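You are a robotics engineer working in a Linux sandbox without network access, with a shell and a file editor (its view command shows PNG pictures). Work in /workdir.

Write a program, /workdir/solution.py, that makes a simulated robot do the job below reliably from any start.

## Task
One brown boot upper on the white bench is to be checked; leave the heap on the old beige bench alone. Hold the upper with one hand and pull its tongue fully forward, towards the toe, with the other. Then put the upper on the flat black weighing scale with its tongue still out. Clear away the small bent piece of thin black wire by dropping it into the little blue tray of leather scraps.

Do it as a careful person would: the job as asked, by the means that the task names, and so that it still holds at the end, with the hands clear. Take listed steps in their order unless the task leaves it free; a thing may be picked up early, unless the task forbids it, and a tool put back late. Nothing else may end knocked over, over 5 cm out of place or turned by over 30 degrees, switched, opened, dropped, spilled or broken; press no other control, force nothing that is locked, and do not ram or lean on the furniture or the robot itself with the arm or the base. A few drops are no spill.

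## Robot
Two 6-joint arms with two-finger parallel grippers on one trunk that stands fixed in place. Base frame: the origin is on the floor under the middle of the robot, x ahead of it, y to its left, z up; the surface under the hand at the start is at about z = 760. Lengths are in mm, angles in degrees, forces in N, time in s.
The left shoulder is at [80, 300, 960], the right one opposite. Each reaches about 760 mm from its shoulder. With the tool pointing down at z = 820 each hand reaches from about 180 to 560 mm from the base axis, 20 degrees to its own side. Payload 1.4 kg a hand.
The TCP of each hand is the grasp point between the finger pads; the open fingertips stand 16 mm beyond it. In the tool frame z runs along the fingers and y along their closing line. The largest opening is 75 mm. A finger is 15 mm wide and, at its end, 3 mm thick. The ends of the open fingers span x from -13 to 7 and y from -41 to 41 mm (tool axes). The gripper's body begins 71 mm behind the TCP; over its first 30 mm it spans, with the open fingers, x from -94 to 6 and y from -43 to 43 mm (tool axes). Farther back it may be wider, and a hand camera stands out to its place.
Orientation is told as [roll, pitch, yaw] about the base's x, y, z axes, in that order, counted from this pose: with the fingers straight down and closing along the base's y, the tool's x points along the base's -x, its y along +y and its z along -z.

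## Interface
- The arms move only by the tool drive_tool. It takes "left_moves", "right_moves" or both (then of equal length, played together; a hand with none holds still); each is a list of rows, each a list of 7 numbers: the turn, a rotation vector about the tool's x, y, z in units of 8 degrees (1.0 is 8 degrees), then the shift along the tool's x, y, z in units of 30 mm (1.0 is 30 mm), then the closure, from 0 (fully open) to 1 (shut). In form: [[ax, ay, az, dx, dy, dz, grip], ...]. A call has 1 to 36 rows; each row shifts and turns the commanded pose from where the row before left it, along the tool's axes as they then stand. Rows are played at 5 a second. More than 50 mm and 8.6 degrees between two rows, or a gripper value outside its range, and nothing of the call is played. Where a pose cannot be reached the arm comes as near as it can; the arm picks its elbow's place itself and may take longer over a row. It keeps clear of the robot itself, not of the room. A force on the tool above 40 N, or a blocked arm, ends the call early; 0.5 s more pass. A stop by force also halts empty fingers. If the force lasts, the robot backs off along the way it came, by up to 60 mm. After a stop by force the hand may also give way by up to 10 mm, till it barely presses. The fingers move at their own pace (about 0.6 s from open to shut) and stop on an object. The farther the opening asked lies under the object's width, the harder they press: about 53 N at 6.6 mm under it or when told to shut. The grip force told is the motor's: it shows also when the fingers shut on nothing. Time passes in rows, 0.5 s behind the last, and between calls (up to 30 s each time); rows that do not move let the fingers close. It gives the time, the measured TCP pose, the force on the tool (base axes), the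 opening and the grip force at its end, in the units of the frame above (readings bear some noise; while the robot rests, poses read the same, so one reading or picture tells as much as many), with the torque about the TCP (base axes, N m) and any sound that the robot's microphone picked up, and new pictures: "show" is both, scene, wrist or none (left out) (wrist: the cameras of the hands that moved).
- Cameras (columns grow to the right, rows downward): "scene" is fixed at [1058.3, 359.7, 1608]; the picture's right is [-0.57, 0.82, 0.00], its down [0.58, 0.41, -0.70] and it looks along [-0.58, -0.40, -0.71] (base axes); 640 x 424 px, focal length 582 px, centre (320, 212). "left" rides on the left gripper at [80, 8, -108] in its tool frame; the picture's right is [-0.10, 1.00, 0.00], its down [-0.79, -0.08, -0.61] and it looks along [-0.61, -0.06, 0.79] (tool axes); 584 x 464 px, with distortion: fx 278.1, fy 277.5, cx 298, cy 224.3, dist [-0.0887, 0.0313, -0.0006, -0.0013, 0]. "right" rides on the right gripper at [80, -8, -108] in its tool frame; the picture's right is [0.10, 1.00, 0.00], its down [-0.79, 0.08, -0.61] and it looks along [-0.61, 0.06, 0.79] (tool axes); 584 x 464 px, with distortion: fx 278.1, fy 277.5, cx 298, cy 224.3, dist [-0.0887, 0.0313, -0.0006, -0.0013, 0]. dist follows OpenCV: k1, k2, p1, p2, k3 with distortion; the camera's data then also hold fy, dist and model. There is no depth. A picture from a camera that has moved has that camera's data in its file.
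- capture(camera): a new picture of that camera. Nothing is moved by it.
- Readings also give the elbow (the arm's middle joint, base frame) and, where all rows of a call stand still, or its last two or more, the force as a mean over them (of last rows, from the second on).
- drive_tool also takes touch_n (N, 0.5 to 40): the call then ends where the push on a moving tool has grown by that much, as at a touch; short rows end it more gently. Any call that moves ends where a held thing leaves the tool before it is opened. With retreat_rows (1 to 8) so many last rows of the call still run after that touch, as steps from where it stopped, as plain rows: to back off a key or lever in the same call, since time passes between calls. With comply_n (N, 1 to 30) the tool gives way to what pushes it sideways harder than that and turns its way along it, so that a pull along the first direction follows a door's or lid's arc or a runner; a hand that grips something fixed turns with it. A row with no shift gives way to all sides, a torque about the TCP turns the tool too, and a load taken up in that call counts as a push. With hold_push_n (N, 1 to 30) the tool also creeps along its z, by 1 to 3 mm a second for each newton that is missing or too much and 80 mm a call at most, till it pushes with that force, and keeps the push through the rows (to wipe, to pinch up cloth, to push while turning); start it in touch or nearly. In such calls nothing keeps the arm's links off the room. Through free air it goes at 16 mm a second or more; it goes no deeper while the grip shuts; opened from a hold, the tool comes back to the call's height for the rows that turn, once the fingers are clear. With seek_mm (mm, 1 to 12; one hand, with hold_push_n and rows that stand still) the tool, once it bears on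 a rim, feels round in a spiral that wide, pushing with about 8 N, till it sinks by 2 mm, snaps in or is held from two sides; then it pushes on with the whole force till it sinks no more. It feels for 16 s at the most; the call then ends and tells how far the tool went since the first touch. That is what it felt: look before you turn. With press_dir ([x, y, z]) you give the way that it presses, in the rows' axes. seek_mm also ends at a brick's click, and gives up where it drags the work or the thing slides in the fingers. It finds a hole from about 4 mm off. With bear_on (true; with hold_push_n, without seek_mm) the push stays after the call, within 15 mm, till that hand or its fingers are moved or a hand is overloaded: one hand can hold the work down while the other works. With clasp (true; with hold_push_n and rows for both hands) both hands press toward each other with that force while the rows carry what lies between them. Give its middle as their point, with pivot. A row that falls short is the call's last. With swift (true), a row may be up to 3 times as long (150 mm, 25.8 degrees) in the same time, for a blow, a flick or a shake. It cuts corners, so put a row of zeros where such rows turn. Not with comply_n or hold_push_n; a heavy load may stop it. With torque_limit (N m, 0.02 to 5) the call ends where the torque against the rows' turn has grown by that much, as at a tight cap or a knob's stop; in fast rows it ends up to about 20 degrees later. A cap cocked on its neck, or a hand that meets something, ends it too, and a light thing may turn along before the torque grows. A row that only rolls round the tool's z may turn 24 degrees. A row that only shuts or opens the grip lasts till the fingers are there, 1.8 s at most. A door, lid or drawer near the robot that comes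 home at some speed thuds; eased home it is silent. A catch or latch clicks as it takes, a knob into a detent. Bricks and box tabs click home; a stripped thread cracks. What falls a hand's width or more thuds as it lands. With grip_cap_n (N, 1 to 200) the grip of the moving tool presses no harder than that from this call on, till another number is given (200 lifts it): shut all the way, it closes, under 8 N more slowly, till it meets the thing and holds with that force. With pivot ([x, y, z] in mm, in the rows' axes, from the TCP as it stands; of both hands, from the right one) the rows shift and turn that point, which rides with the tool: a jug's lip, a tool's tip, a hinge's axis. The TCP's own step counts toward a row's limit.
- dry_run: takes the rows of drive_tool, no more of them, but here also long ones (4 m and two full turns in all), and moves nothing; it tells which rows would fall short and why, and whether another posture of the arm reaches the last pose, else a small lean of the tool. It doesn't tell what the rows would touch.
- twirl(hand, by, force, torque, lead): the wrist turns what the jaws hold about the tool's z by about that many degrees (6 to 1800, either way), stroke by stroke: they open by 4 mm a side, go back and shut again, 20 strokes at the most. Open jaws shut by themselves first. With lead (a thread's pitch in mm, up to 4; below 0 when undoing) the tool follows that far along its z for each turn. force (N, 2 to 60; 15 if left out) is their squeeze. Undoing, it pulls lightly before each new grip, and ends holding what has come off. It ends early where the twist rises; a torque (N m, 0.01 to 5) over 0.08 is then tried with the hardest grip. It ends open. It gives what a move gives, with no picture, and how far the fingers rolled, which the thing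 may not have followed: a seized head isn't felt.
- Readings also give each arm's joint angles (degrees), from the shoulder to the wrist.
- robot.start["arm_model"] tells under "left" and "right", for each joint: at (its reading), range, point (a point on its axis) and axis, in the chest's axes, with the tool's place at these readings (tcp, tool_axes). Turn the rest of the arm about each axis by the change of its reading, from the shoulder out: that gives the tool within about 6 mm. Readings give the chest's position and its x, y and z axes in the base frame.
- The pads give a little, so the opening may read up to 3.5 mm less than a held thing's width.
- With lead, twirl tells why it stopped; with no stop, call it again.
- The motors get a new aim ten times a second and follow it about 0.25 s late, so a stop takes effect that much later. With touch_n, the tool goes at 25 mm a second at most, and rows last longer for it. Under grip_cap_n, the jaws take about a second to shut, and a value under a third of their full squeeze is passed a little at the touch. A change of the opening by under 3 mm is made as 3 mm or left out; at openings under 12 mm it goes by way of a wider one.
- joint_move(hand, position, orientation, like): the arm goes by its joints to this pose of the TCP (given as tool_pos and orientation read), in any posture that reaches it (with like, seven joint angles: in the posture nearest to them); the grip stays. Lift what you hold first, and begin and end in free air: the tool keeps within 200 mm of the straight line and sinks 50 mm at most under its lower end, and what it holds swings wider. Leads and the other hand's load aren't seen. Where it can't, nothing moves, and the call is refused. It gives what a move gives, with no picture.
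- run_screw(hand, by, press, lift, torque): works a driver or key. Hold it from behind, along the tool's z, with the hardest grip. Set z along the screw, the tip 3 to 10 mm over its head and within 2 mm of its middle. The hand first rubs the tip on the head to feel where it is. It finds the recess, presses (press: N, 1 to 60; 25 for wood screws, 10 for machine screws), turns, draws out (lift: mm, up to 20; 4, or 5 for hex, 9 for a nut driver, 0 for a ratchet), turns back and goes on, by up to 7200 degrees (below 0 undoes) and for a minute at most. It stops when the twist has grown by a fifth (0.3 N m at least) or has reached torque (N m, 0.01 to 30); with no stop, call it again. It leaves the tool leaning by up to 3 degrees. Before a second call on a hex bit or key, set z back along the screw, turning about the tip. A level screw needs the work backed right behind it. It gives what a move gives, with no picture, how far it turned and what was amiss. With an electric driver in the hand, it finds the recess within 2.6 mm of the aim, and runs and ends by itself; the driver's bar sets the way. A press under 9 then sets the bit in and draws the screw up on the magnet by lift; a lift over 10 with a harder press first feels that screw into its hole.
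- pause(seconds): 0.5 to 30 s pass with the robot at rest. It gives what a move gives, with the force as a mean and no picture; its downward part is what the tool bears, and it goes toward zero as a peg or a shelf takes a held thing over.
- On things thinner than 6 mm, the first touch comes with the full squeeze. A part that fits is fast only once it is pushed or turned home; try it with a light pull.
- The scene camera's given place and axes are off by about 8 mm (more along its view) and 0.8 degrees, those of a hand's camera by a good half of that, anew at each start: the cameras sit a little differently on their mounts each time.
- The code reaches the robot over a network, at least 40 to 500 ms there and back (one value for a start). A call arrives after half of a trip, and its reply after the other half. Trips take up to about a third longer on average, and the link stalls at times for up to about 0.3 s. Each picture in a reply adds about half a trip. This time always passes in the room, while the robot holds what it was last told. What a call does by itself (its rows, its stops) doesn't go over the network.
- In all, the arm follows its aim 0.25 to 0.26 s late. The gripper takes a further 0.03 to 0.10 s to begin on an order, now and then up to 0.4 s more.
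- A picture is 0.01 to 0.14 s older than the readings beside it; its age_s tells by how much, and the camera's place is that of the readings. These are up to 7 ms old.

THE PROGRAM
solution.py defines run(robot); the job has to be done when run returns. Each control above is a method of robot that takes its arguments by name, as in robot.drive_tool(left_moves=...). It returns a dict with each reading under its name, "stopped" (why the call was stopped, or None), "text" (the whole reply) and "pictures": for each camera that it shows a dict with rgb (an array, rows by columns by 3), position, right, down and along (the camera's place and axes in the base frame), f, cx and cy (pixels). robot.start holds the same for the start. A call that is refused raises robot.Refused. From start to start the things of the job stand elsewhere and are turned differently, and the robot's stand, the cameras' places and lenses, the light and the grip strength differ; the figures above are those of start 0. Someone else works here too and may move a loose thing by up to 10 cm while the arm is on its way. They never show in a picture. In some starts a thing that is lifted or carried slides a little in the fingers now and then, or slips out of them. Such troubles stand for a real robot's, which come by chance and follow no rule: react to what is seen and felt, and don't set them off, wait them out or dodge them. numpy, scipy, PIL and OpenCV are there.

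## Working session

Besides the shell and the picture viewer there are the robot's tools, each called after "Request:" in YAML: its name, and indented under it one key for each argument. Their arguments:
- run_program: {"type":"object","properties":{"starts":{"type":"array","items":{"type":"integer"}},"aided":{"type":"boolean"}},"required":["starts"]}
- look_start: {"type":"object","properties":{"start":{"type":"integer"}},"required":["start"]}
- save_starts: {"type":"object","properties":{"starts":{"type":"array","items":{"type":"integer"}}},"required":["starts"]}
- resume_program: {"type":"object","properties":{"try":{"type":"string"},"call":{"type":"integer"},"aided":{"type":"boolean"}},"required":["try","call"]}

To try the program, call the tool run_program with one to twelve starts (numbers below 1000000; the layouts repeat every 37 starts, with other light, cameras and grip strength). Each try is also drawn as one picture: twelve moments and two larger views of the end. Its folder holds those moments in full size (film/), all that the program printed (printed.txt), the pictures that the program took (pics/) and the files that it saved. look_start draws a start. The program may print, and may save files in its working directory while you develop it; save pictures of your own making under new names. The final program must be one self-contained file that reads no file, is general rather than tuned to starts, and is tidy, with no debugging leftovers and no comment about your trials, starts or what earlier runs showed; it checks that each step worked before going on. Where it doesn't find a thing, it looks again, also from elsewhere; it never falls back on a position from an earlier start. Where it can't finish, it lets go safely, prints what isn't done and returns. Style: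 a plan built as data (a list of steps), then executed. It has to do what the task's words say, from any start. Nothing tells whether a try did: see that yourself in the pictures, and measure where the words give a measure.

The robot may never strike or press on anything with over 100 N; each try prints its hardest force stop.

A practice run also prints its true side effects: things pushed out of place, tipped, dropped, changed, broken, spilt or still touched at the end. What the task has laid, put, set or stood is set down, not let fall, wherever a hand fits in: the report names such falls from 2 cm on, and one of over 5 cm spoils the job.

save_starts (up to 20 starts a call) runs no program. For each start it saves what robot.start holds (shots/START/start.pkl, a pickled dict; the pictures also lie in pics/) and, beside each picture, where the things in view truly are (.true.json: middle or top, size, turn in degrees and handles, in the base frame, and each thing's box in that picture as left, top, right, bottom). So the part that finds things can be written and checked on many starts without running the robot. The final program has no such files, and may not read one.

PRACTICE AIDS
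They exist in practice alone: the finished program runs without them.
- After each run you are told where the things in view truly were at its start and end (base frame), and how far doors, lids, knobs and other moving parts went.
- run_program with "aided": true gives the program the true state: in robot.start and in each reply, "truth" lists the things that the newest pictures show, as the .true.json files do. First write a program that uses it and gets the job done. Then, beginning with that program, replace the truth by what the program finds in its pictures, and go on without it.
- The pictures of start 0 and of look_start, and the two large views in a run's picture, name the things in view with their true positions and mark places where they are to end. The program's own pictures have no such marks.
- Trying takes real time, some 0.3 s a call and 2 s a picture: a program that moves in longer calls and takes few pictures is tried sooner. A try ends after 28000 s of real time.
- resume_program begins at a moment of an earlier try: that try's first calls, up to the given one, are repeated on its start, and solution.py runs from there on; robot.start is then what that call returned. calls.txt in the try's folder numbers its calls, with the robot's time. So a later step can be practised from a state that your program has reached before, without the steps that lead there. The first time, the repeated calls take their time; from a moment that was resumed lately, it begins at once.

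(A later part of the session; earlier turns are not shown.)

```bash
cd /workdir; cat src/d_planning.py src/e_moving.py
```

```text
# ----------------------------------------------------------------------------------------------
# Choosing grips and places
# ----------------------------------------------------------------------------------------------

Grip = namedtuple("Grip", "hand tool")  # the tool's pose in the frame of what it takes
Obstacle = namedtuple("Obstacle", "points height")

WALL_LEAN = rot("x", 6)
# The left side wall from behind: this leaves the tongue free and reaches the scale.
HOLDS = [Grip("left", pose(WALL_LEAN @ aim(5, tilt), [-72, 32.5, 115])) for tilt in (58, 62, 54)]
# Either side wall with either hand, only to turn the upper.
TURNS = [Grip(hand, flip @ pose(WALL_LEAN @ aim(5, tilt, roll), [x, y, 115]) @ flip)
         for hand in SIDE for flip in (np.eye(4), MIRROR)
         for tilt, roll, x, y in ((25, 0, -72, 32), (38, 0, -72, 32), (50, 0, -72, 32),
                                  (0, 180, -72, 32), (-18, 180, -72, 31), (-31, 180, -79, 29))]
# The tongue from its right edge.
PULLS = [Grip("right", pose(aim(75, tilt), [-8, -15, 152])) for tilt in (70, 62, 78)]
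# A shut right hand against the flank of an upper whose toe points at the robot.
FLANKS = [pose(rot("z", 184) @ rot("x", 40) @ aim(0, tilt), [x, 50, 24])
          @ pose(np.eye(3), [0, 0, -14]) for x, tilt in ((50, 38), (60, 44), (75, 44), (90, 50))]
# Where the upper may be stood on the bench.
SPOTS = planar(*grid(np.arange(400, 661, 20), np.arange(-160, 161, 20), np.arange(-180, 180, 10)))
PARKED = {hand: pose(aim(0, 10), [280, 340 * side, 1010]) for hand, side in SIDE.items()}
# Where the right hand looks from; the left hand looks from the mirrored poses.
LOOKOUTS = [pose(aim(heading, tilt), place_) for heading, tilt, place_ in (
    (10, 25, [320, -170, 1030]), (30, 10, [400, -20, 1040]), (0, 35, [500, -230, 1020]))]

FINGERTIP, PINCH_POINT = np.array([4.0, 0.0, 17.0]), np.array([-3.0, 0.0, 3.0])
HAND_BULK = np.r_[PALM, CAMERA_BODY, box((-60, 6), (-30, 30), (-40,))]
STAND_OFF, TRAVEL_HEIGHT, LIFT = 75.0, BENCH + 215, 26.0
TURN_ON_SCALE = -20.0  # keeps the heel off the tare button and the toe off the counter


def hover(tool):
    """Where a hand waits, higher than the upper, before it goes in to this pose."""
    tool = backed(tool, 110)
    return raised(tool, np.maximum(TRAVEL_HEIGHT - tool[..., 2, 3], 0))


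def strain(margin):
    """The cost of a joint margin."""
    return np.where(margin < 2, np.inf, (np.maximum(15 - margin, 0) / 8)**2)


def grip_cost(grip, boot):
    tool = boot @ grip.tool
    return strain(ease(grip.hand, tool, hover(tool), raised(tool, 60)))


def pull_cost(grip, boot):
    swing = [boot @ hinge(angle) @ grip.tool for angle in (0, 40, TONGUE_TRAVEL + 6)]
    return strain(ease(grip.hand, *swing, hover(swing[0]), hover(swing[-1])))


def cheapest(options, cost):
    """The option that costs least, the earlier ones preferred; None if none will do."""
    costs = [cost(option) + 0.1 * rank for rank, option in enumerate(options)]
    return options[np.argmin(costs)] if np.isfinite(costs).any() else None


def clearance(points, boots):
    """The distance from the nearest of some points on the bench to each footprint of the upper."""
    if not len(points):
        return np.full(boots.shape[:-2], np.inf)
    spine = place(boots, box(np.linspace(-92, 90, 7), (0,), (0,)))[..., :2]
    return cKDTree(points[:, :2]).query(spine)[0].min(-1) - 57


def spot_cost(obstacles, clutter):
    """What it costs to stand the upper at each of SPOTS."""
    room = clearance(np.concatenate([o.points for o in obstacles]), SPOTS)
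    cost = np.where(room < 10, np.inf, (np.maximum(50 - room, 0) / 15)**2)
    return cost + 1.5 * ramp(clearance(clutter, SPOTS), 20, -20)


def working_cost(boots):
    """The cost of pulling the tongue of an upper that stands so."""
    return np.min([pull_cost(grip, boots) for grip in PULLS], axis=0)


def carry_path(grip, start, end, obstacles):
    """The upper's poses as it is carried, low but clear of things, to just above its end pose."""
    turn, share, paths = wrap(yaw_of(end) - yaw_of(start)), np.linspace(0, 1, 17), []
    first, last = (start @ grip.tool)[:3, 3], (end @ grip.tool)[:3, 3]
    for swing in (turn, turn - 360 * np.sign(turn)):
        boots = pose(rot("z", share * swing) @ (start @ grip.tool)[:3, :3],
                     first + share[:, None] * (last - first)) @ inv(grip.tool)
        floor = np.max([0 * share] + [o.height * (clearance(o.points, boots) < 20)
                                      for o in obstacles], axis=0)
        floor = BENCH + ndimage.maximum_filter1d(floor, 3)
        paths.append(raised(boots, floor + LIFT - boots[:, 2, 3])[1:])
    return max(paths, key=lambda boots: min(ease(grip.hand, boots @ grip.tool).min(), -5))


def best_move(grips, grip_costs, boot, spot_costs, obstacles):
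    """The grip and the one of SPOTS to move the upper with and to, or None."""
    way = norm(SPOTS[:, :2, 3] - boot[:2, 3]) / 200 + abs(wrap(yaw_of(SPOTS) - yaw_of(boot))) / 120
    costs = np.array([cost + grip_cost(grip, SPOTS) + spot_costs + way
                      for grip, cost in zip(grips, grip_costs)])
    for g, s in zip(*np.unravel_index(np.argsort(costs, axis=None)[:300], costs.shape)):
        tools = carry_path(grips[g], boot, SPOTS[s], obstacles) @ grips[g].tool
        if np.isfinite(costs[g, s]) and ease(grips[g].hand, tools[2:]).min() > 1:
            return grips[g], SPOTS[s]
    return None


def best_turn(grips, boot, obstacles, clutter):
    """The next move that turns the upper towards where the left hand can hold it, or None."""
    grips = [grip for grip in grips if np.isfinite(grip_cost(grip, boot))]
    if not grips:
        return None
    standing = spot_cost(obstacles, clutter)
    to_go = standing + grip_cost(HOLDS[0], SPOTS) + np.minimum(working_cost(SPOTS), 2)
    again = [grip_cost(grip, SPOTS) for grip in TURNS]
    twice = standing + 6 + np.min([cost + (cost + to_go).min() for cost in again], axis=0)
    return best_move(grips, [grip_cost(grip, boot) for grip in grips], boot,
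                     np.minimum(to_go, twice), obstacles)


def flank_tools(flank, boot, room=0):
    """Both tools' poses at the flanks of the upper, with so much room on either side."""
    right = shifted(flank, [0, room, 0])
    return {"left": boot @ MIRROR @ right @ MIRROR, "right": boot @ right}


def flank_cost(flank, boot):
    return sum(strain(ease(hand, tool, hover(tool)))
               for room in (0, 25) for hand, tool in flank_tools(flank, boot, room).items())


def best_drag(boot, obstacles):
    """How to clasp the upper and how far to draw it to have it within reach, or None."""
    flank = cheapest(FLANKS, lambda f: flank_cost(f, boot))
    if flank is None:
        return None
    shifts = box(np.arange(400, 561, 20) - boot[0, 3], np.arange(-80, 81, 20), (0,))
    ends, swept = shifted(boot, shifts), shifted(boot, np.linspace(0.2, 1, 5)[:, None, None] * shifts)
    room = clearance(np.concatenate([o.points for o in obstacles]), swept).min(0)
    costs = (np.min([grip_cost(grip, shifted(ends, [25, 0, 0])) for grip in TURNS], axis=0)
             + flank_cost(flank, ends) + (np.maximum(70 - room, 0) / 25)**2 + norm(shifts) / 100)
    return (flank, shifts[np.argmin(costs)]) if np.isfinite(costs.min()) else None


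def scrape(tools, obstacles):
    """The cost of the hand's bulk coming close to the bench or to things on it."""
    bulk = place(tools, HAND_BULK)
    room = bulk[..., 2] - BENCH
    for obstacle in obstacles:
        beside = cKDTree(obstacle.points[:, :2]).query(bulk[..., :2])[0] - 10
        room = np.minimum(room, np.maximum(beside, bulk[..., 2] - BENCH - obstacle.height))
    return (np.maximum(25 - room.min(-1), 0) / 8)**2


def pinch_at(rotation, point):
    """The tool's pose with its pinch point over a point and its fingertip at that point's height."""
    offset = rotation @ PINCH_POINT
    offset[..., 2] = (rotation @ FINGERTIP)[..., 2]
    return pose(rotation, point - offset)


def best_wire_grip(wire, middle, obstacles, bias):
    """The right hand's grip across the middle of the wire, or None."""
    heading, tilt, roll = grid(np.arange(-90, 121, 10), np.arange(0, 51, 10), np.arange(-90, 91, 10))
    tools = pinch_at(aim(heading, tilt, roll), place(wire, middle[None])[0])
    closing = tools[:, :3, 1] @ wire[:3, :3]
    askew = np.degrees(np.arcsin(abs(closing @ unit(np.array([1, 0.15, 0])))))
    slope = np.degrees(np.arcsin(abs(closing[:, 2])))
    costs = (strain(ease("right", biased(tools, -bias), hover(tools))) + scrape(tools, obstacles)
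             + (askew / 12)**2 + (slope / 10)**2 + ((tilt - 15) / 25)**2)
    return Grip("right", inv(wire) @ tools[np.argmin(costs)]) if np.isfinite(costs.min()) else None


def heading_to(point):
    out = point - arm_base("right")
    return np.degrees(np.arctan2(out[1], out[0]))


def tray_lookout(tray):
    """Where the right hand has the tray in the middle of its picture."""
    tilt, distance = grid(np.arange(35, 61, 5), np.arange(120, 251, 20))
    turns = aim(heading_to(tray[:3, 3]), tilt)
    tools = pose(turns, tray[:3, 3] + [0, 0, TRAY_HEIGHT + 15] - distance[:, None] * turns[..., 2])
    return tools[np.argmin(strain(ease("right", tools)) + distance / 50 + tilt / 100)]


def best_drop(tray, obstacles, bias):
    """The right tool's pose in the tray's frame to let the wire go low over it, or None."""
    heading = heading_to(tray[:3, 3])
    tilt, short, height = grid(np.arange(30, 86, 5), np.arange(0, 31, 6), np.arange(42, 110, 6))
    points = tray[:3, 3] + vector(-short, 0, height) @ rot("z", heading).T
    tools = pinch_at(aim(heading, tilt), points)
    costs = (strain(ease("right", biased(tools, -bias)) + 2) + scrape(tools, obstacles)
             + (short / 12)**2 + (height / 40)**2 + tilt / 100)
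    return Grip("right", inv(tray) @ tools[np.argmin(costs)]) if np.isfinite(costs.min()) else None
# ----------------------------------------------------------------------------------------------
# Moving
# ----------------------------------------------------------------------------------------------

ROWS_A_CALL, ROW_SHIFT, ROW_TURN = 36, 30.0, 8.0
FULL_SQUEEZE = 200


class Setback(Exception):
    """Something went otherwise than planned: the job lets go, looks again and goes on."""


def apart(a, b):
    """One measure of how far two poses differ, a degree counting as 1.5 mm."""
    distance, angle = gap(a, b)
    return max(distance, 1.5 * angle)


class Arms:
    """Both arms. Their poses are the readings, corrected by the bias that their cameras show."""

    def __init__(self, robot):
        self.robot, self.readings = robot, robot.start
        self.bias = {hand: np.zeros(6) for hand in SIDE}
        self.closure = {hand: 0.0 for hand in SIDE}

    def tool(self, hand):
        return biased(read_tool(self.readings, hand), self.bias[hand])

    def width(self, hand):
        return self.readings[hand + "_width"]

    def reaches(self, hand, tool):
        return ease(hand, biased(tool, -self.bias[hand])) > -3

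    def play(self, rows, **options):
        """Play each hand's rows, of six numbers, with its fingers as they were last set."""
        for first in range(0, max(map(len, rows.values())), ROWS_A_CALL):
            moves = {hand + "_moves": [[*map(float, row), self.closure[hand]]
                                       for row in rows[hand][first:first + ROWS_A_CALL]]
                     for hand in rows}
            self.readings = self.robot.drive_tool(**moves, **options)
            if self.readings["stopped"]:
                raise Setback(f"a move was stopped ({self.readings['stopped']})")

    def follow(self, paths, pace, **options):
        """Lead hands through equally long lists of poses, at so many mm a row."""
        rows = {hand: [] for hand in paths}
        here = {hand: read_tool(self.readings, hand) for hand in paths}
        for tools in zip(*paths.values()):
            there = {hand: biased(tool, -self.bias[hand]) for hand, tool in zip(paths, tools)}
            distance, angle = np.max([gap(here[hand], there[hand]) for hand in paths], axis=0)
            count = 1 + int(max(distance, 5 * angle) / pace)
            for hand in paths:
                poses = np.r_[[here[hand]], between(here[hand], there[hand], count)]
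                steps = inv(poses[:-1]) @ poses[1:]
                rows[hand].extend(np.c_[turn_of(steps[:, :3, :3]) / ROW_TURN,
                                        steps[:, :3, 3] / ROW_SHIFT])
            here = there
        self.play(rows, **options)

    def settle(self, goals, pace=15, within=3):
        """Go straight to the goals, and make up for what the soft joints leave undone."""
        for attempt in range(5):
            self.follow({hand: [goal] for hand, goal in goals.items()}, pace)
            miss = max(apart(self.tool(hand), goal) for hand, goal in goals.items())
            if miss < within or (attempt > 0 and miss > 25):
                break
        if miss > within + 10:
            raise Setback("a hand did not get to its place")

    def travel(self, hand, goal):
        """Go by the joints, in a low arch, from one high pose to another."""
        if apart(self.tool(hand), goal) < 15:
            return
        ends = np.array([self.tool(hand), goal])
        first, last = joints_for(hand, biased(ends, -self.bias[hand]))[0]
        share = np.linspace(0, 1, 9)[1:]
        path = biased(tool_at(hand, first + share[:, None] * (last - first)), self.bias[hand])
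        arch = min(40, gap(*ends)[0] / 5) * np.sin(np.pi * share)
        self.follow({hand: raised(path, arch)}, 35)
        self.settle({hand: goal}, within=8)

    def set_width(self, hand, width, squeeze=FULL_SQUEEZE):
        self.closure[hand] = 1 - width / FULL_OPENING
        self.play({hand: np.zeros((3, 6))}, grip_cap_n=squeeze)

    def touch_down(self, hand):
        """Sink till the hand, or what it holds, bears lightly on what is below."""
        down = -self.tool(hand)[2, :3]
        for _ in range(4):
            height = self.tool(hand)[2, 3]
            self.play({hand: np.zeros((8, 6))}, hold_push_n=3, press_dir=down.tolist())
            if height - self.tool(hand)[2, 3] < 12:
                return
        raise Setback("nothing was felt below the hand")

    def withdraw(self, hand):
        """Back out along the fingers, then rise above everything."""
        tool = self.tool(hand)
        if tool[2, 3] < TRAVEL_HEIGHT - 20:
            self.follow({hand: [backed(tool, STAND_OFF), hover(tool)]}, 15)

    def park(self, *hands):
        for hand in hands:
            self.withdraw(hand)
            self.travel(hand, PARKED[hand])
```

```bash
cd /workdir; cat src/f_world.py
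```

```text
# ----------------------------------------------------------------------------------------------
# Keeping track of the things
# ----------------------------------------------------------------------------------------------

CAMERAS = ("scene", "left", "right")
SURE = {"boot": 0.42, "scale": 0.5, "tray": 0.4, "wire": 0.78}  # the quality that is believed
FOOTPRINTS = {"scale": (220, 170, SCALE_HEIGHT), "tray": (90, 120, TRAY_HEIGHT),
              "wire": (60, 35, 27)}
# The doubt about a thing's x, y, yaw and tongue, and about a hand's height and lean as it looks.
UNKNOWN, NEARBY, SWUNG = (1e3, 1e3, 1e4, 8), (60, 60, 15, 8), (15, 15, 6, 30)
BIAS_DOUBT = {"boot": (15, 3), "scale": (10, 2), "tray": (15, 2), "wire": (12, 2)}
FIXED = 0.01


class World:
    """What the cameras have shown. Places are told as the hand that looked last would go to them."""

    def __init__(self, robot, arms):
        self.robot, self.arms = robot, arms
        self.sights, self.seen_by = {}, {}
        self.scene_bias = np.zeros(6)
        self.clutter = np.zeros((0, 2))
        self.chance = np.random.default_rng(0)
        first = {name: View(robot.start["pictures"][name], name, robot.start) for name in CAMERAS}
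        self.whites = {name: view.white for name, view in first.items()}
        self.votes = {hand: [first[hand].finger_votes()] for hand in SIDE}

    def knows(self, *names):
        return all(name in self.sights for name in names)

    def level(self, name):
        """The height of what a thing stands on."""
        if name == "boot" and self.knows("boot", "scale"):
            offset = self.sights["boot"].guess[:2] - self.sights["scale"].guess[:2]
            return BENCH + SCALE_HEIGHT * (abs(offset) < [110, 85]).all()
        return BENCH

    def frame(self, name):
        if name == "tongue":
            return self.frame("boot") @ hinge(self.tongue_angle())
        return planar(*self.sights[name].guess[:3], self.level(name))

    def tongue_angle(self):
        return self.sights["boot"].guess[3]

    def obstacles(self, but=None):
        return [Obstacle(place(self.frame(name), box(np.linspace(-length, length, 20) / 2,
                                                     np.linspace(-width, width, 16) / 2, (0,))), high)
                for name, (length, width, high) in FOOTPRINTS.items()
                if name in self.sights and name != but]

    def boot_cloud(self):
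        body, tongue = (mesh.quads[::7, 0] for mesh in SHAPES["boot"][0].meshes)
        return np.r_[place(self.frame("boot"), body), place(self.frame("tongue"), tongue),
                     place(self.frame("boot"), body * [1.05, 1.1, 0])]

    def view(self, camera):
        """A new picture. Those of an open hand also show how its camera sits."""
        picture, mount_error = self.robot.capture(camera=camera)["pictures"][camera], (0, 0, 0)
        if camera in SIDE:
            odds = 100 * np.mean(self.votes[camera], 0) - norm(MOUNT_ERRORS / [3.3, 3.5, 5])**2 / 2
            mount_error = MOUNT_ERRORS[np.argmax(odds)]
        view = View(picture, camera, self.arms.readings, self.whites[camera], mount_error)
        if camera in SIDE and self.arms.width(camera) > 25:
            self.votes[camera].append(view.finger_votes())
        return view

    def fit(self, name, view, level, prior, doubt):
        """The sight of a thing, or None. One that agrees with the prior needs less proof."""
        anywhere, best = doubt[0] == UNKNOWN[0], Sight(None, prior, 0.0)
        for _ in range(2):
            sight = search(view, name, level, prior, np.array(doubt), anywhere, self.chance)
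            best = max(best, sight, key=lambda s: s.quality)
            if not 0.1 < best.quality < SURE[name] + 0.1:
                break
        change = best.guess - prior
        agrees = not anywhere and norm(change[:2]) < 35 and abs(wrap(change[2])) < 12
        return best if best.quality > SURE[name] * (0.7 if agrees else 1) else None

    def spot(self, name, view, doubt):
        """Look for a thing in a view, and note it and the camera's bias if it shows."""
        if view.name in SIDE:
            bias, (height, lean) = self.arms.bias[view.name], BIAS_DOUBT[name]
        else:
            bias, height, lean = self.scene_bias, 10 if name == "boot" and not self.sights else FIXED, FIXED
        if name == "scale" and self.knows("boot"):
            view = view.without(self.boot_cloud() - bias[:3])
        known = self.sights[name].guess[:4] if self.knows(name) else (600, 0, 0, 0)
        sight = self.fit(name, view, self.level(name), np.r_[known, bias],
                         (*doubt, FIXED, FIXED, height, lean, lean, FIXED))
        if sight:
            self.sights[name], self.seen_by[name], bias[:] = sight, view.name, sight.guess[4:]
        return sight is not None

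    def look(self, name, camera, doubt=NEARBY):
        return self.spot(name, self.view(camera), doubt)

    def held_upper(self, expected):
        """The pose of the upper in a hand, where it may hang and lean, as the scene shows it."""
        view, level, guess = self.view("scene"), expected[2, 3], self.sights["boot"].guess
        view.pivot = expected[:3, 3] + [0, 0, 60]
        prior = np.r_[expected[:2, 3], yaw_of(expected), guess[3], self.scene_bias]
        sight = self.fit("boot", view, level, prior, (20, 20, 8, 1, FIXED, FIXED, 15, 5, 5, FIXED))
        if sight:
            expected = (view.camera(self.scene_bias) @ inv(view.camera(sight.guess[4:]))
                        @ planar(*sight.guess[:3], level))
        guess[:3] = *expected[:2, 3], yaw_of(expected)
        return expected

    def align_scene(self):
        """Shift what the scene camera tells so that it shows the upper where a hand has it."""
        known = self.sights["boot"].guess[:4]
        sight = self.fit("boot", self.view("scene"), self.level("boot"),
                         np.r_[known, self.scene_bias], (*NEARBY, *[FIXED] * 6))
        if sight and norm(known[:2] - sight.guess[:2]) < 80:
            offset = known[:2] - sight.guess[:2]
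            self.scene_bias[:2] += offset
            for name, camera in self.seen_by.items():
                if camera == "scene" and name != "boot":
                    self.sights[name].guess[:2] += offset

    def scan(self, names, cameras):
        """Look for things all over the pictures of some cameras; return those not found."""
        for camera in cameras:
            if names:
                view = self.view(camera)
                names = [name for name in names if not self.spot(name, view, UNKNOWN)]
        return names

    def find(self, names):
        """Find things, if need be from more places, and park the hands; return those not found."""
        names = self.scan(names, CAMERAS)
        self.arms.park("right", "left")
        for hand, flip in (("right", np.eye(4)), ("left", MIRROR)):
            for lookout in LOOKOUTS:
                if names:
                    self.arms.travel(hand, flip @ lookout @ flip)
                    names = self.scan(names, (hand, "scene"))
            self.arms.park(hand)
        for name in names:
            self.sights.pop(name, None), self.seen_by.pop(name, None)
        return names

    def note_clutter(self):
        view = self.view("scene").without(self.boot_cloud() - self.scene_bias[:3])
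        self.clutter = view.clutter() + self.scene_bias[:2]
```

```bash
cd /workdir; cat src/g_job.py; cat dev/z_debug.py dev/build.sh
```

```text
# ----------------------------------------------------------------------------------------------
# The job
# ----------------------------------------------------------------------------------------------

# How far the fingers open for a thing, how hard they squeeze it, and how wide they then stand.
Pinch = namedtuple("Pinch", "opening squeeze least most")
PINCHES = {"boot": Pinch(40, FULL_SQUEEZE, 3, 16), "tongue": Pinch(60, 20, 6, 34),
           "wire": Pinch(50, FULL_SQUEEZE, -1, 12)}
TONGUE_OUT = 68.0
PAN_CENTRE = 18.0  # ahead of the middle of the scale


class Job:
    def __init__(self, robot):
        self.arms = Arms(robot)
        self.world = World(robot, self.arms)
        self.held = None  # the grip on the upper
        self.failed = []  # grips that were tried in vain, each with where the upper stood
        self.wire_in_hand = self.wire_cleared = False

    # Aiming and gripping

    def aim_at(self, part, grips):
        """The hands' goals, each from a new look with its own camera."""
        name, goals = "boot" if part == "tongue" else part, {}
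        for hand, tool in grips:
            if not self.world.look(name, hand):
                raise Setback(f"the {hand} hand does not see the {part} where it was")
            goals[hand] = self.world.frame(part) @ tool
        return goals

    def hover_over(self, part, grips, opening):
        for hand, tool in grips:
            self.arms.travel(hand, hover(self.world.frame(part) @ tool))
            self.arms.set_width(hand, opening)
        return self.aim_at(part, grips)

    def close_in(self, part, grips, goals, distances):
        """Bring hands nearer and nearer to their grips, aiming anew at each distance."""
        for distance in distances:
            for _ in range(3):
                if not all(self.arms.reaches(hand, goal) for hand, goal in goals.items()):
                    raise Setback(f"the {part} is out of reach")
                self.arms.settle({hand: backed(goal, distance) for hand, goal in goals.items()},
                                 within=3 + distance / 25)
                before, goals = goals, self.aim_at(part, grips)
                change = max(apart(before[hand], goals[hand]) for hand in goals)
                if change > 25 + distance / 4:
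                    raise Setback(f"the {part} is no longer where it was")
                if change < 5 + distance / 8:
                    break
        return goals

    def shut_on(self, part, hand):
        self.arms.set_width(hand, 0, PINCHES[part].squeeze)
        if not self.is_pinching(part, hand):
            raise Setback(f"the {hand} hand missed the {part}")

    def is_pinching(self, part, hand):
        return PINCHES[part].least < self.arms.width(hand) < PINCHES[part].most

    # Handling the upper

    def usable(self, grips):
        boot = self.world.frame("boot")
        return [grip for grip in grips
                if not any(grip is tried and apart(boot, at) < 40 for tried, at in self.failed)]

    def best_hold(self):
        return cheapest(self.usable(HOLDS), lambda grip: grip_cost(grip, self.world.frame("boot")))

    def take_upper(self, grip):
        self.failed.append((grip, self.world.frame("boot")))
        goals = self.hover_over("boot", [grip], PINCHES["boot"].opening)
        self.world.align_scene()
        self.close_in("boot", [grip], goals, (STAND_OFF, 0))
        self.shut_on("boot", grip.hand)
        self.held, self.failed = grip, []
        self.check_hold()

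    def check_hold(self):
        """See how the upper sits in the fingers, and return its pose."""
        hand = self.held.hand
        if not self.is_pinching("boot", hand):
            raise Setback("the upper slipped out")
        boot = self.world.held_upper(self.arms.tool(hand) @ inv(self.held.tool))
        self.held = Grip(hand, inv(boot) @ self.arms.tool(hand))
        return boot

    def carry_upper(self, end):
        """Lift the held upper a little, carry it under the scene camera's eye and set it down."""
        hand, start = self.held.hand, self.world.frame("boot")
        path = carry_path(self.held, start, end, self.world.obstacles())
        for leg in [[raised(start, LIFT)], *np.split(path, 4)]:
            self.arms.follow({hand: leg @ self.held.tool}, 15)
            for _ in range(2):
                if self.check_hold()[2, 3] > leg[-1][2, 3] - 8:
                    break
                self.arms.follow({hand: [leg[-1] @ self.held.tool]}, 15)
        self.arms.settle({hand: raised(end, 15) @ self.held.tool}, pace=10, within=5)
        self.arms.touch_down(hand)
        self.check_hold()

    def let_go(self):
        """Open the hand that holds the upper, and take it away."""
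        hand, self.held = self.held.hand, None
        self.arms.set_width(hand, PINCHES["boot"].opening)
        self.arms.park(hand)

    def draw_nearer(self, flank, shift):
        """Clasp the upper between both shut hands and slide it over the bench."""
        grips = [Grip(*item) for item in flank_tools(flank, np.eye(4), 22).items()]
        goals = self.hover_over("boot", grips, 0)
        self.world.align_scene()
        goals = self.close_in("boot", grips, goals, (STAND_OFF,))
        self.arms.settle(goals, within=4)
        across = {hand: side * self.world.frame("boot")[:3, 1] for hand, side in SIDE.items()}
        self.arms.follow({hand: [shifted(goals[hand], 22 * across[hand])] for hand in SIDE}, 10)
        clasp = dict(clasp=True, hold_push_n=6)
        self.arms.play(dict.fromkeys(SIDE, np.zeros((15, 6))), **clasp)
        ends = {hand: shifted(self.arms.tool(hand), shift) for hand in SIDE}
        for _ in range(3):
            span = gap(*map(self.arms.tool, SIDE))[0]
            to_go = np.mean([ends[hand] - self.arms.tool(hand) for hand in SIDE], 0)[:3, 3]
            if span < 70 or norm(to_go) < 10:
                break
            to_go *= min(1, 160 / norm(to_go))
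            self.arms.follow({hand: [shifted(self.arms.tool(hand), to_go)] for hand in SIDE}, 12,
                             **clasp)
        self.arms.follow({hand: [shifted(self.arms.tool(hand), [0, 0, 8] - 50 * across[hand])]
                          for hand in SIDE}, 12)
        self.arms.park(*SIDE)

    def place_on_scale(self):
        """The pose that the upper is to have."""
        x, y, yaw = self.world.sights["scale"].guess[:3]
        return (planar(x, y, wrap(2 * yaw) / 2, BENCH + SCALE_HEIGHT)
                @ planar(PAN_CENTRE, 0, TURN_ON_SCALE, 0))

    # The steps, each with its check

    def survey(self):
        self.world.find(["boot", "scale", "tray", "wire"])
        if self.world.knows("boot"):
            self.world.note_clutter()

    def upper_and_scale_found(self):
        return self.world.knows("boot", "scale")

    def fetch_upper(self):
        boot, obstacles = self.world.frame("boot"), self.world.obstacles()
        turn = best_turn(self.usable(TURNS), boot, obstacles, self.world.clutter)
        if turn:
            self.take_upper(turn[0])
            self.carry_upper(turn[1])
            self.let_go()
        else:
            drag = best_drag(boot, obstacles)
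            if drag is None:
                raise Setback("the upper is out of reach")
            self.draw_nearer(*drag)
        if self.world.find(["boot"]):
            raise Setback("the upper is not to be seen")

    def upper_in_reach(self):
        return self.best_hold() is not None

    def hold_upper(self):
        self.take_upper(self.best_hold())

    def upper_held(self):
        return self.held is not None and self.is_pinching("boot", "left")

    def present_tongue(self):
        obstacles = self.world.obstacles()
        costs = spot_cost(obstacles, self.world.clutter) + working_cost(SPOTS)
        move = best_move(HOLDS[:1], [0], self.world.frame("boot"), costs, obstacles)
        if move is None:
            raise Setback("there is no place to work on the upper")
        self.carry_upper(move[1])

    def tongue_in_reach(self):
        return self.tongue_out() or working_cost(self.world.frame("boot")) < 1.5

    def pull_tongue(self):
        grip = cheapest(PULLS, lambda grip: pull_cost(grip, self.world.frame("boot")))
        if grip is None:
            raise Setback("the tongue is out of reach")
        goals = self.hover_over("tongue", [grip], PINCHES["tongue"].opening)
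        self.close_in("tongue", [grip], goals, (STAND_OFF, 0))
        self.shut_on("tongue", "right")
        pinch = inv(self.world.frame("tongue")) @ self.arms.tool("right")
        angles = np.linspace(self.world.tongue_angle(), TONGUE_TRAVEL + 7, 13)[1:]
        for leg in np.split(self.world.frame("boot") @ hinge(angles) @ pinch, [5, 9, 11]):
            self.arms.follow({"right": leg}, 12)
        self.arms.set_width("right", 45)
        self.arms.follow({"right": [backed(self.arms.tool("right"), STAND_OFF)]}, 15)
        self.world.sights["boot"].guess[3] = TONGUE_OUT - 3
        seen = self.world.look("boot", "right", SWUNG)
        self.arms.park("right")
        if not seen:
            self.world.look("boot", "scene", SWUNG)
        self.check_hold()

    def tongue_out(self):
        return self.world.tongue_angle() > TONGUE_OUT

    def weigh_upper(self):
        self.world.look("scale", "scene")
        self.carry_upper(self.place_on_scale())
        self.world.look("scale", "scene")

    def upper_on_scale(self):
        distance, angle = gap(self.world.frame("boot"), self.place_on_scale())
        return distance < (20 if self.held else 35) and angle < 15

    def release_upper(self):
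        self.let_go()
        self.world.look("boot", "scene")

    def upper_done(self):
        return (self.upper_and_scale_found() and self.held is None and self.upper_on_scale()
                and self.tongue_out())

    def find_wire(self):
        self.world.find(["tray", "wire"])

    def wire_and_tray_found(self):
        return self.world.knows("tray", "wire")

    def pick_wire(self):
        middle = self.world.sights["wire"].thing.points[19] * [1, 1, 0]
        grip = best_wire_grip(self.world.frame("wire"), middle, self.world.obstacles(but="wire"),
                              self.arms.bias["right"])
        if grip is None:
            raise Setback("the wire is out of reach")
        goals = self.hover_over("wire", [grip], PINCHES["wire"].opening)
        goals = self.close_in("wire", [grip], goals, (STAND_OFF + 15, 35))
        self.arms.settle({"right": raised(goals["right"], 14)})
        self.arms.touch_down("right")
        self.shut_on("wire", "right")
        self.arms.settle({"right": raised(self.arms.tool("right"), 100)}, within=10)
        self.check_wire()

    def check_wire(self):
        self.wire_in_hand = self.world.view("right").shows_held_wire()
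        if not self.wire_in_hand:
            raise Setback("the wire is not in the fingers")

    def wire_held(self):
        return self.wire_in_hand

    def drop_wire(self):
        self.world.look("tray", "scene")
        lookout = tray_lookout(self.world.frame("tray"))
        self.arms.travel("right", lookout)
        if not self.world.look("tray", "right"):
            raise Setback("the right hand does not see the tray where it was")
        drop = best_drop(self.world.frame("tray"), self.world.obstacles(but="wire"),
                         self.arms.bias["right"])
        if drop is None:
            raise Setback("the tray is out of reach")
        goals = self.close_in("tray", [drop], {"right": self.world.frame("tray") @ drop.tool}, (70, 25))
        self.arms.settle(goals, within=5)
        self.check_wire()
        self.arms.set_width("right", 35)
        self.wire_in_hand = False
        self.arms.follow({"right": [backed(raised(goals["right"], 15), 50), lookout]}, 15)
        self.arms.park("right")
        self.wire_cleared = bool(self.world.scan(["wire"], ("scene", "right")))

    def wire_done(self):
        return self.wire_cleared

    def recover(self):
        """Set down the upper if it is held, take the hands away and look at everything anew."""
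        for hand in ("right", "left"):
            try:
                if self.held and self.held.hand == hand:
                    if self.is_pinching("boot", hand):
                        self.arms.touch_down(hand)
                    self.let_go()
                elif 0 < self.arms.width(hand) < 35 and not self.wire_in_hand:
                    self.arms.set_width(hand, 45)
                self.arms.park(hand)
            except Setback as trouble:
                print(f"While the {hand} hand was taken away, {trouble}.")
        self.world.find(["boot", "tray"] + ["wire"] * (not self.wire_in_hand))


Step = namedtuple("Step", "title action check")
PLAN = [
    [Step("find the upper and the scale", Job.survey, Job.upper_and_scale_found),
     Step("bring the upper within the left hand's reach", Job.fetch_upper, Job.upper_in_reach),
     Step("hold the upper", Job.hold_upper, Job.upper_held),
     Step("stand it where the right hand reaches the tongue", Job.present_tongue,
          Job.tongue_in_reach),
     Step("pull the tongue fully forward", Job.pull_tongue, Job.tongue_out),
     Step("put the upper on the scale", Job.weigh_upper, Job.upper_on_scale),
     Step("leave it there with its tongue out", Job.release_upper, Job.upper_done)],
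    [Step("find the wire and the tray", Job.find_wire, Job.wire_and_tray_found),
     Step("pick up the wire", Job.pick_wire, Job.wire_held),
     Step("drop the wire into the tray", Job.drop_wire, Job.wire_done)],
]
REPEATS, SETBACKS = 4, 3


def carry_out(job, steps):
    """Take each step till its check holds, starting over after a setback. Return those not done."""
    for _ in range(SETBACKS):
        try:
            for number, step in enumerate(steps):
                for _ in range(REPEATS):
                    if steps[-1].check(job) or step.check(job):
                        break
                    step.action(job)
                if not (steps[-1].check(job) or step.check(job)):
                    raise Setback("the check fails")
            return []
        except Setback as trouble:
            print(f"Setback in '{step.title}': {trouble}.")
            job.recover()
    return steps[number:]


def run(robot):
    job = Job(robot)
    undone = [step.title for steps in PLAN for step in carry_out(job, steps)]
    print("Not done: " + "; ".join(undone) + "." if undone else "All steps are done and checked.")


# ---- development logging ----
import time as _time, json as _json, pickle as _pickle, traceback as _tb
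np.set_printoptions(precision=0, suppress=True, linewidth=200)
_L = open("log.txt", "w"); _N = [0, 0]; _T = {}; _R = [None]; _FITS = []
def _log(*a):
    print(*a, file=_L, flush=True)
def _r(v, k=0):
    return "[" + " ".join(f"{x:.{k}f}" for x in np.ravel(v)) + "]"
class _Spy:
    def __init__(s, robot):
        s.r = robot; s.start = robot.start; s.Refused = robot.Refused; s.note(robot.start)
    def note(s, r):
        for t in r.get("truth") or []:
            if t.get("centre", [0, 0])[1] > -480: _T[t["name"]] = t
    def capture(s, camera):
        r = s.r.capture(camera=camera); s.note(r); _N[0] += 1; _N[1] += 1; return r
    def __getattr__(s, name):
        def call(**kw):
            r = getattr(s.r, name)(**kw); _N[0] += 1
            hs = [h for h in SIDE if h + "_moves" in kw or kw.get("hand") == h]
            opt = {k: v for k, v in kw.items() if not k.endswith("_moves") and k != "press_dir"}
            _log(f"   c{_N[0]} t{r['time']:.0f} n{len(kw.get(hs[0]+'_moves', []))}", *[f"{h[0]}{_r(r[h+'_tool_pos'])}{_r(r[h+'_orientation'])} F{_r(r[h+'_wrist_force'])} w{r[h+'_width']:.1f} m{ease(h, read_tool(r, h)):.0f}" for h in hs], opt or "", r["stopped"] or "", r.get("sound") or "")
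            return r
        return call
def _truth(name):
    if name == "boot" and "boot upper" in _T:
        b = _T["boot upper"]; return f"T{_r([*b['centre'][:2], b['yaw'], _T.get('boot tongue', {}).get('now', -1)])} z{b['foot_top_z'][0]-760:.0f} tilt{b['tilt']}"
    k = {"scale": "kitchen scale", "tray": "scrap tray", "wire": "bent wire tie"}.get(name)
    return f"T{_r([*_T[k]['centre'], _T[k]['yaw']])}" if k in _T else ""
def _draw(view, s, level, text):
    im = (255 * np.clip(view.rgb / 1.15, 0, 1)**.75).astype(np.uint8).copy()
    if s.thing is not None:
        if hasattr(s.thing, "points"): P = s.thing.track(view, s.guess[None], level)[0][::2]; col = (255, 0, 0)
        else: P = s.thing.edges(view, s.thing.parts(view, s.guess, level))[0]; col = (0, 255, 0)
        for p in P.round().astype(int): cv2.circle(im, tuple(p.tolist()), 0, col, -1)
    cv2.putText(im, text, (4, 16), 0, .55, (255, 0, 255), 2); return im
_fit = World.fit; _search = search; _last = []
def search(*a):
    s = _search(*a); _last.append(s); return s
def _fit2(self, name, view, lv, prior, doubt):
    t0 = _time.time(); _last.clear(); got = _fit(self, name, view, lv, prior, doubt); k = len(_FITS); s = max(_last, key=lambda s: s.quality)
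    _FITS.append(dict(name=name, cam=view.name, pic=_N[1], prior=prior.copy(), doubt=doubt, level=lv, guess=s.guess.copy(), q=s.quality, frame=view.frame, given=view.given, pivot=view.pivot, white=view.white, ok=got is not None,
                      readings={a: b for a, b in self.arms.readings.items() if a not in ("pictures", "arm_model", "truth")}, truth=dict(_T)))
    _log(f"  f{k} {name}/{view.name} q{s.quality:.2f}{'' if got else ' NO'} {_r(s.guess[:4])} b{_r(s.guess[6:9], 1)}", f"h{lv-760-(s.guess[6]-prior[6]):.0f}" if view.name == "scene" and doubt[7] > 1 else "", _truth(name), _r((inv(view.given) @ view.frame)[:3, 3]) if view.name in SIDE and len(self.votes[view.name]) < 3 else "")
    cv2.imwrite(f"fit_{k:03d}.jpg", _draw(view, s, lv, f"f{k} {name} {s.quality:.2f}")[..., ::-1])
    return got
World.fit = _fit2
_sw = View.shows_held_wire
def _sw2(self):
    r = _sw(self); _log("  wire in hand", r, "pic", _N[1], _truth("wire")); return r
View.shows_held_wire = _sw2
def _wrap(cls, name):
    f = getattr(cls, name)
    def g(self, *a, **k):
        _log(f"{name}", *[(_r([x[0, 3], x[1, 3], yaw_of(x)]) if getattr(x, "shape", 0) == (4, 4) else f"{x.hand} {_r(x.tool[:3,3])} z{_r(x.tool[:3,2],2)}" if isinstance(x, Grip) else x if isinstance(x, str) else _r(x) if getattr(x, "shape", 0) == (3,) else "") for x in a])
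        try: return f(self, *a, **k)
        except Setback as e:
            if not getattr(e, "told", 0): _log("!! Setback", e); e.told = 1
            raise
    setattr(cls, name, g); return g
for _n in ("take_upper", "carry_upper", "let_go", "draw_nearer", "recover", "shut_on"): _wrap(Job, _n)
PLAN = [[s._replace(action=_wrap(Job, s.action.__name__)) for s in steps] for steps in PLAN]
_run = run
def run(robot):
    try: _run(_Spy(robot))
    except Exception: _log(_tb.format_exc()); raise
    finally: _pickle.dump(_FITS, open("fits.pkl", "wb"))
#!/bin/bash
# build.sh [debug]
cd /workdir
python - "$1" <<'PY'
import glob,sys
parts=[open(f).read().strip('\n') for f in sorted(glob.glob('/workdir/src/[a-y]_*.py'))]
s='\n\n\n'.join(parts)+'\n'
if sys.argv[1]: s+=open('/workdir/dev/z_debug.py').read()
compile(s,'solution.py','exec'); open('/workdir/solution.py','w').write(s); print(len(s.split('\n')),'lines')
PY
```

```bash
cd /workdir; cat runs/018_start12/log.txt | cut -c1-220 | tail -110
```

```text
   c75 t152 n8 l[366 291 890][6 -60 -17] F[-0 3 4] w9.0 m12 {'hold_push_n': 3}  
  f30 boot/scene q0.80 [428 238 -20 75] b[-5.3 0.4 0.9] h28 T[424 239 -19 75] z18 tilt0 
  f31 scale/scene q0.51 [318 238 180 0] b[-2.8 -0.0 0.0]  T[400 246 769 -90] 
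weigh_upper
  f32 scale/scene q0.53 [317 238 180 0] b[-2.8 -0.0 0.0]  T[400 246 769 -90] 
carry_upper [335 238 -20]
   c79 t159 n1 l[366 291 890][7 -59 -17] F[-5 1 0] w9.0 m12   
  f33 boot/scene q0.80 [429 237 -20 75] b[-4.3 0.0 0.8] h29 T[424 239 -19 75] z18 tilt0 
   c81 t162 n5 l[343 291 901][6 -57 -17] F[2 1 -3] w9.0 m12   
  f34 boot/scene q0.77 [403 238 -20 75] b[-1.6 0.0 -1.5] h37 T[399 240 -19 75] z21 tilt2 
   c83 t165 n4 l[321 290 906][7 -59 -18] F[2 1 -1] w9.0 m9   
  f35 boot/scene q0.77 [383 237 -20 75] b[-3.3 -0.3 -0.3] h44 T[379 239 -20 75] z32 tilt0 
   c85 t168 n4 l[296 293 904][7 -59 -17] F[2 -1 0] w9.0 m5   
  f36 boot/scene q0.75 [359 239 -20 75] b[-2.0 0.0 0.3] h42 T[355 240 -19 75] z31 tilt0 
   c87 t172 n4 l[272 292 907][6 -59 -16] F[1 -3 -1] w9.0 m5   
  f37 boot/scene q0.74 [337 239 -20 75] b[-4.0 0.1 1.5] h46 T[332 240 -19 75] z35 tilt1 
   c89 t174 n2 l[268 290 893][6 -57 -16] F[-2 3 -1] w9.0 m4   
   c90 t176 n8 l[276 289 889][7 -60 -17] F[-2 0 4] w9.0 m1 {'hold_push_n': 3}  
  f38 boot/scene q0.73 [343 237 -19 75] b[-4.6 0.2 1.0] h30 T[338 238 -19 75] z17 tilt1 
  f39 scale/scene q0.52 [406 239 180 0] b[-2.8 -0.0 0.0]  T[400 246 769 -90] 
weigh_upper
  f40 scale/scene q0.53 [406 239 180 0] b[-2.8 -0.0 0.0]  T[400 246 769 -90] 
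carry_upper [424 238 -20]
   c94 t184 n1 l[274 288 892][6 -57 -16] F[-0 1 -4] w9.0 m3   
  f41 boot/scene q0.73 [339 236 -19 75] b[-3.2 0.4 -0.8] h32 T[334 238 -19 75] z16 tilt2 
   c96 t186 n1 l[274 289 898][6 -57 -16] F[-1 2 -6] w9.0 m5   
  f42 boot/scene q0.73 [338 236 -19 75] b[-2.5 0.1 -1.3] h36 T[333 238 -19 75] z19 tilt2 
   c98 t189 n4 l[294 289 902][6 -56 -16] F[-4 1 -3] w9.0 m7   
  f43 boot/scene q0.76 [357 237 -19 75] b[-0.5 0.3 -1.5] h38 T[351 238 -19 75] z18 tilt3 
   c100 t192 n4 l[320 291 910][8 -58 -17] F[-3 -2 -5] w9.0 m10   
  f44 boot/scene q0.78 [381 238 -19 75] b[-1.5 -0.1 -0.9] h45 T[378 239 -19 75] z32 tilt1 
   c102 t196 n4 l[341 291 909][9 -59 -19] F[-4 -2 -3] w9.0 m11   
  f45 boot/scene q0.79 [402 237 -20 75] b[-2.4 -0.2 -0.1] h45 T[399 239 -20 75] z35 tilt0 
   c104 t199 n4 l[364 292 910][8 -59 -19] F[-4 -0 -3] w9.0 m15   
  f46 boot/scene q0.82 [424 237 -20 75] b[-2.8 0.5 -0.0] h47 T[420 238 -20 75] z37 tilt1 
   c106 t201 n2 l[370 293 905][10 -60 -20] F[-0 -0 1] w9.0 m14   
   c107 t202 n2 l[363 293 895][9 -59 -20] F[3 -1 -1] w9.0 m12   
   c108 t205 n8 l[366 292 891][10 -60 -21] F[-1 1 4] w9.0 m11 {'hold_push_n': 3}  
  f47 boot/scene q0.81 [428 239 -21 75] b[-3.8 -0.1 1.4] h29 T[424 240 -20 75] z18 tilt1 
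  f48 scale/scene q0.51 [318 238 180 0] b[-2.8 -0.0 0.0]  T[400 246 769 -90] 
weigh_upper
  f49 scale/scene q0.54 [317 238 180 0] b[-2.8 -0.0 0.0]  T[400 246 769 -90] 
carry_upper [335 238 -20]
   c112 t212 n1 l[368 292 890][9 -59 -20] F[-5 1 2] w9.0 m12   
  f50 boot/scene q0.81 [431 238 -21 75] b[-4.3 0.1 0.8] h29 T[426 240 -20 75] z18 tilt0 
   c114 t215 n5 l[344 292 902][9 -58 -20] F[2 1 -1] w9.0 m12   
  f51 boot/scene q0.78 [405 238 -20 75] b[-2.7 -0.0 -1.5] h38 T[400 240 -20 75] z22 tilt2 
   c116 t218 n4 l[320 292 905][10 -59 -20] F[4 1 -0] w9.0 m8   
  f52 boot/scene q0.77 [383 238 -20 75] b[-3.4 -0.4 -0.1] h44 T[378 239 -20 75] z32 tilt0 
   c118 t221 n4 l[295 293 904][9 -59 -20] F[1 -0 -1] w9.0 m5   
  f53 boot/scene q0.73 [358 240 -20 75] b[-2.0 -0.2 -0.2] h42 T[353 241 -20 75] z30 tilt0 
   c120 t224 n4 l[273 292 905][9 -60 -20] F[2 -0 -1] w9.0 m4   
  f54 boot/scene q0.74 [338 240 -20 75] b[-3.5 -0.1 1.4] h45 T[333 240 -19 75] z33 tilt1 
   c122 t227 n2 l[268 291 892][8 -58 -18] F[-0 1 1] w9.0 m3   
   c123 t228 n8 l[276 290 889][8 -60 -18] F[-2 2 3] w9.0 m1 {'hold_push_n': 3}  
  f55 boot/scene q0.73 [342 237 -19 75] b[-3.7 0.5 1.2] h30 T[337 238 -19 75] z16 tilt1 
  f56 scale/scene q0.51 [406 238 180 0] b[-2.8 -0.0 0.0]  T[400 246 769 -90] 
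recover
   c126 t233 n8 l[276 290 889][8 -60 -18] F[-2 2 2] w9.0 m1 {'hold_push_n': 3}  
let_go
   c127 t235 n3 l[276 290 889][9 -60 -18] F[-1 -0 0] w40.0 m1 {'grip_cap_n': 200}  
   c128 t236 n9 l[260 290 896][8 -60 -18] F[2 -2 -2] w40.0 m2   
   c129 t237 n8 l[257 293 913][7 -58 -16] F[1 -4 -3] w40.0 m8   
   c130 t238 n17 l[256 294 912][6 -57 -15] F[0 -2 -3] w40.0 m8   
   c131 t239 n17 l[256 294 912][6 -57 -15] F[0 -2 -2] w40.0 m8   
!! Setback a hand did not get to its place
  f57 boot/scene q0.71 [335 243 -20 73] b[-2.8 -0.0 0.0]  T[339 238 -19 75] z18 tilt1 
  f58 tray/scene q0.79 [549 -191 4 -0] b[-2.8 -0.0 0.0]  T[551 -189 777 -175] 
  f59 wire/scene q1.00 [413 -160 -58 0] b[-2.8 -0.0 0.0]  T[410 -160 774 -58] 
   c133 t246 n9 l[256 294 913][6 -57 -15] F[-0 -1 -2] w40.0 m8   
   c134 t246 n8 l[256 294 913][6 -57 -15] F[-1 -2 -2] w40.0 m8   
   c135 t247 n17 l[256 294 913][6 -57 -15] F[1 -2 -2] w40.0 m8   
   c136 t248 n17 l[256 294 913][6 -57 -15] F[0 -2 -2] w40.0 m8   
!! Setback a hand did not get to its place
Traceback (most recent call last):
  File "solution.py", line 1465, in carry_out
    raise Setback("the check fails")
<run_path>.Setback: the check fails

During handling of the above exception, another exception occurred:

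Traceback (most recent call last):
  File "solution.py", line 1543, in run
    try: _run(_Spy(robot))
         ~~~~^^^^^^^^^^^^^
  File "solution.py", line 1475, in run
    undone = [step.title for steps in PLAN for step in carry_out(job, steps)]
                                                       ~~~~~~~~~^^^^^^^^^^^^
  File "solution.py", line 1469, in carry_out
    job.recover()
    ~~~~~~~~~~~^^
  File "solution.py", line 1534, in g
    try: return f(self, *a, **k)
                ~^^^^^^^^^^^^^^^
  File "solution.py", line 1435, in recover
    self.world.find(["boot", "tray"] + ["wire"] * (not self.wire_in_hand))
    ~~~~~~~~~~~~~~~^^^^^^^^^^^^^^^^^^^^^^^^^^^^^^^^^^^^^^^^^^^^^^^^^^^^^^^
  File "solution.py", line 1132, in find
    self.arms.park("right", "left")
    ~~~~~~~~~~~~~~^^^^^^^^^^^^^^^^^
  File "solution.py", line 997, in park
    self.travel(hand, PARKED[hand])
    ~~~~~~~~~~~^^^^^^^^^^^^^^^^^^^^
  File "solution.py", line 972, in travel
    self.settle({hand: goal}, within=8)
    ~~~~~~~~~~~^^^^^^^^^^^^^^^^^^^^^^^^
  File "solution.py", line 960, in settle
    raise Setback("a hand did not get to its place")
<run_path>.Setback: a hand did not get to its place
```

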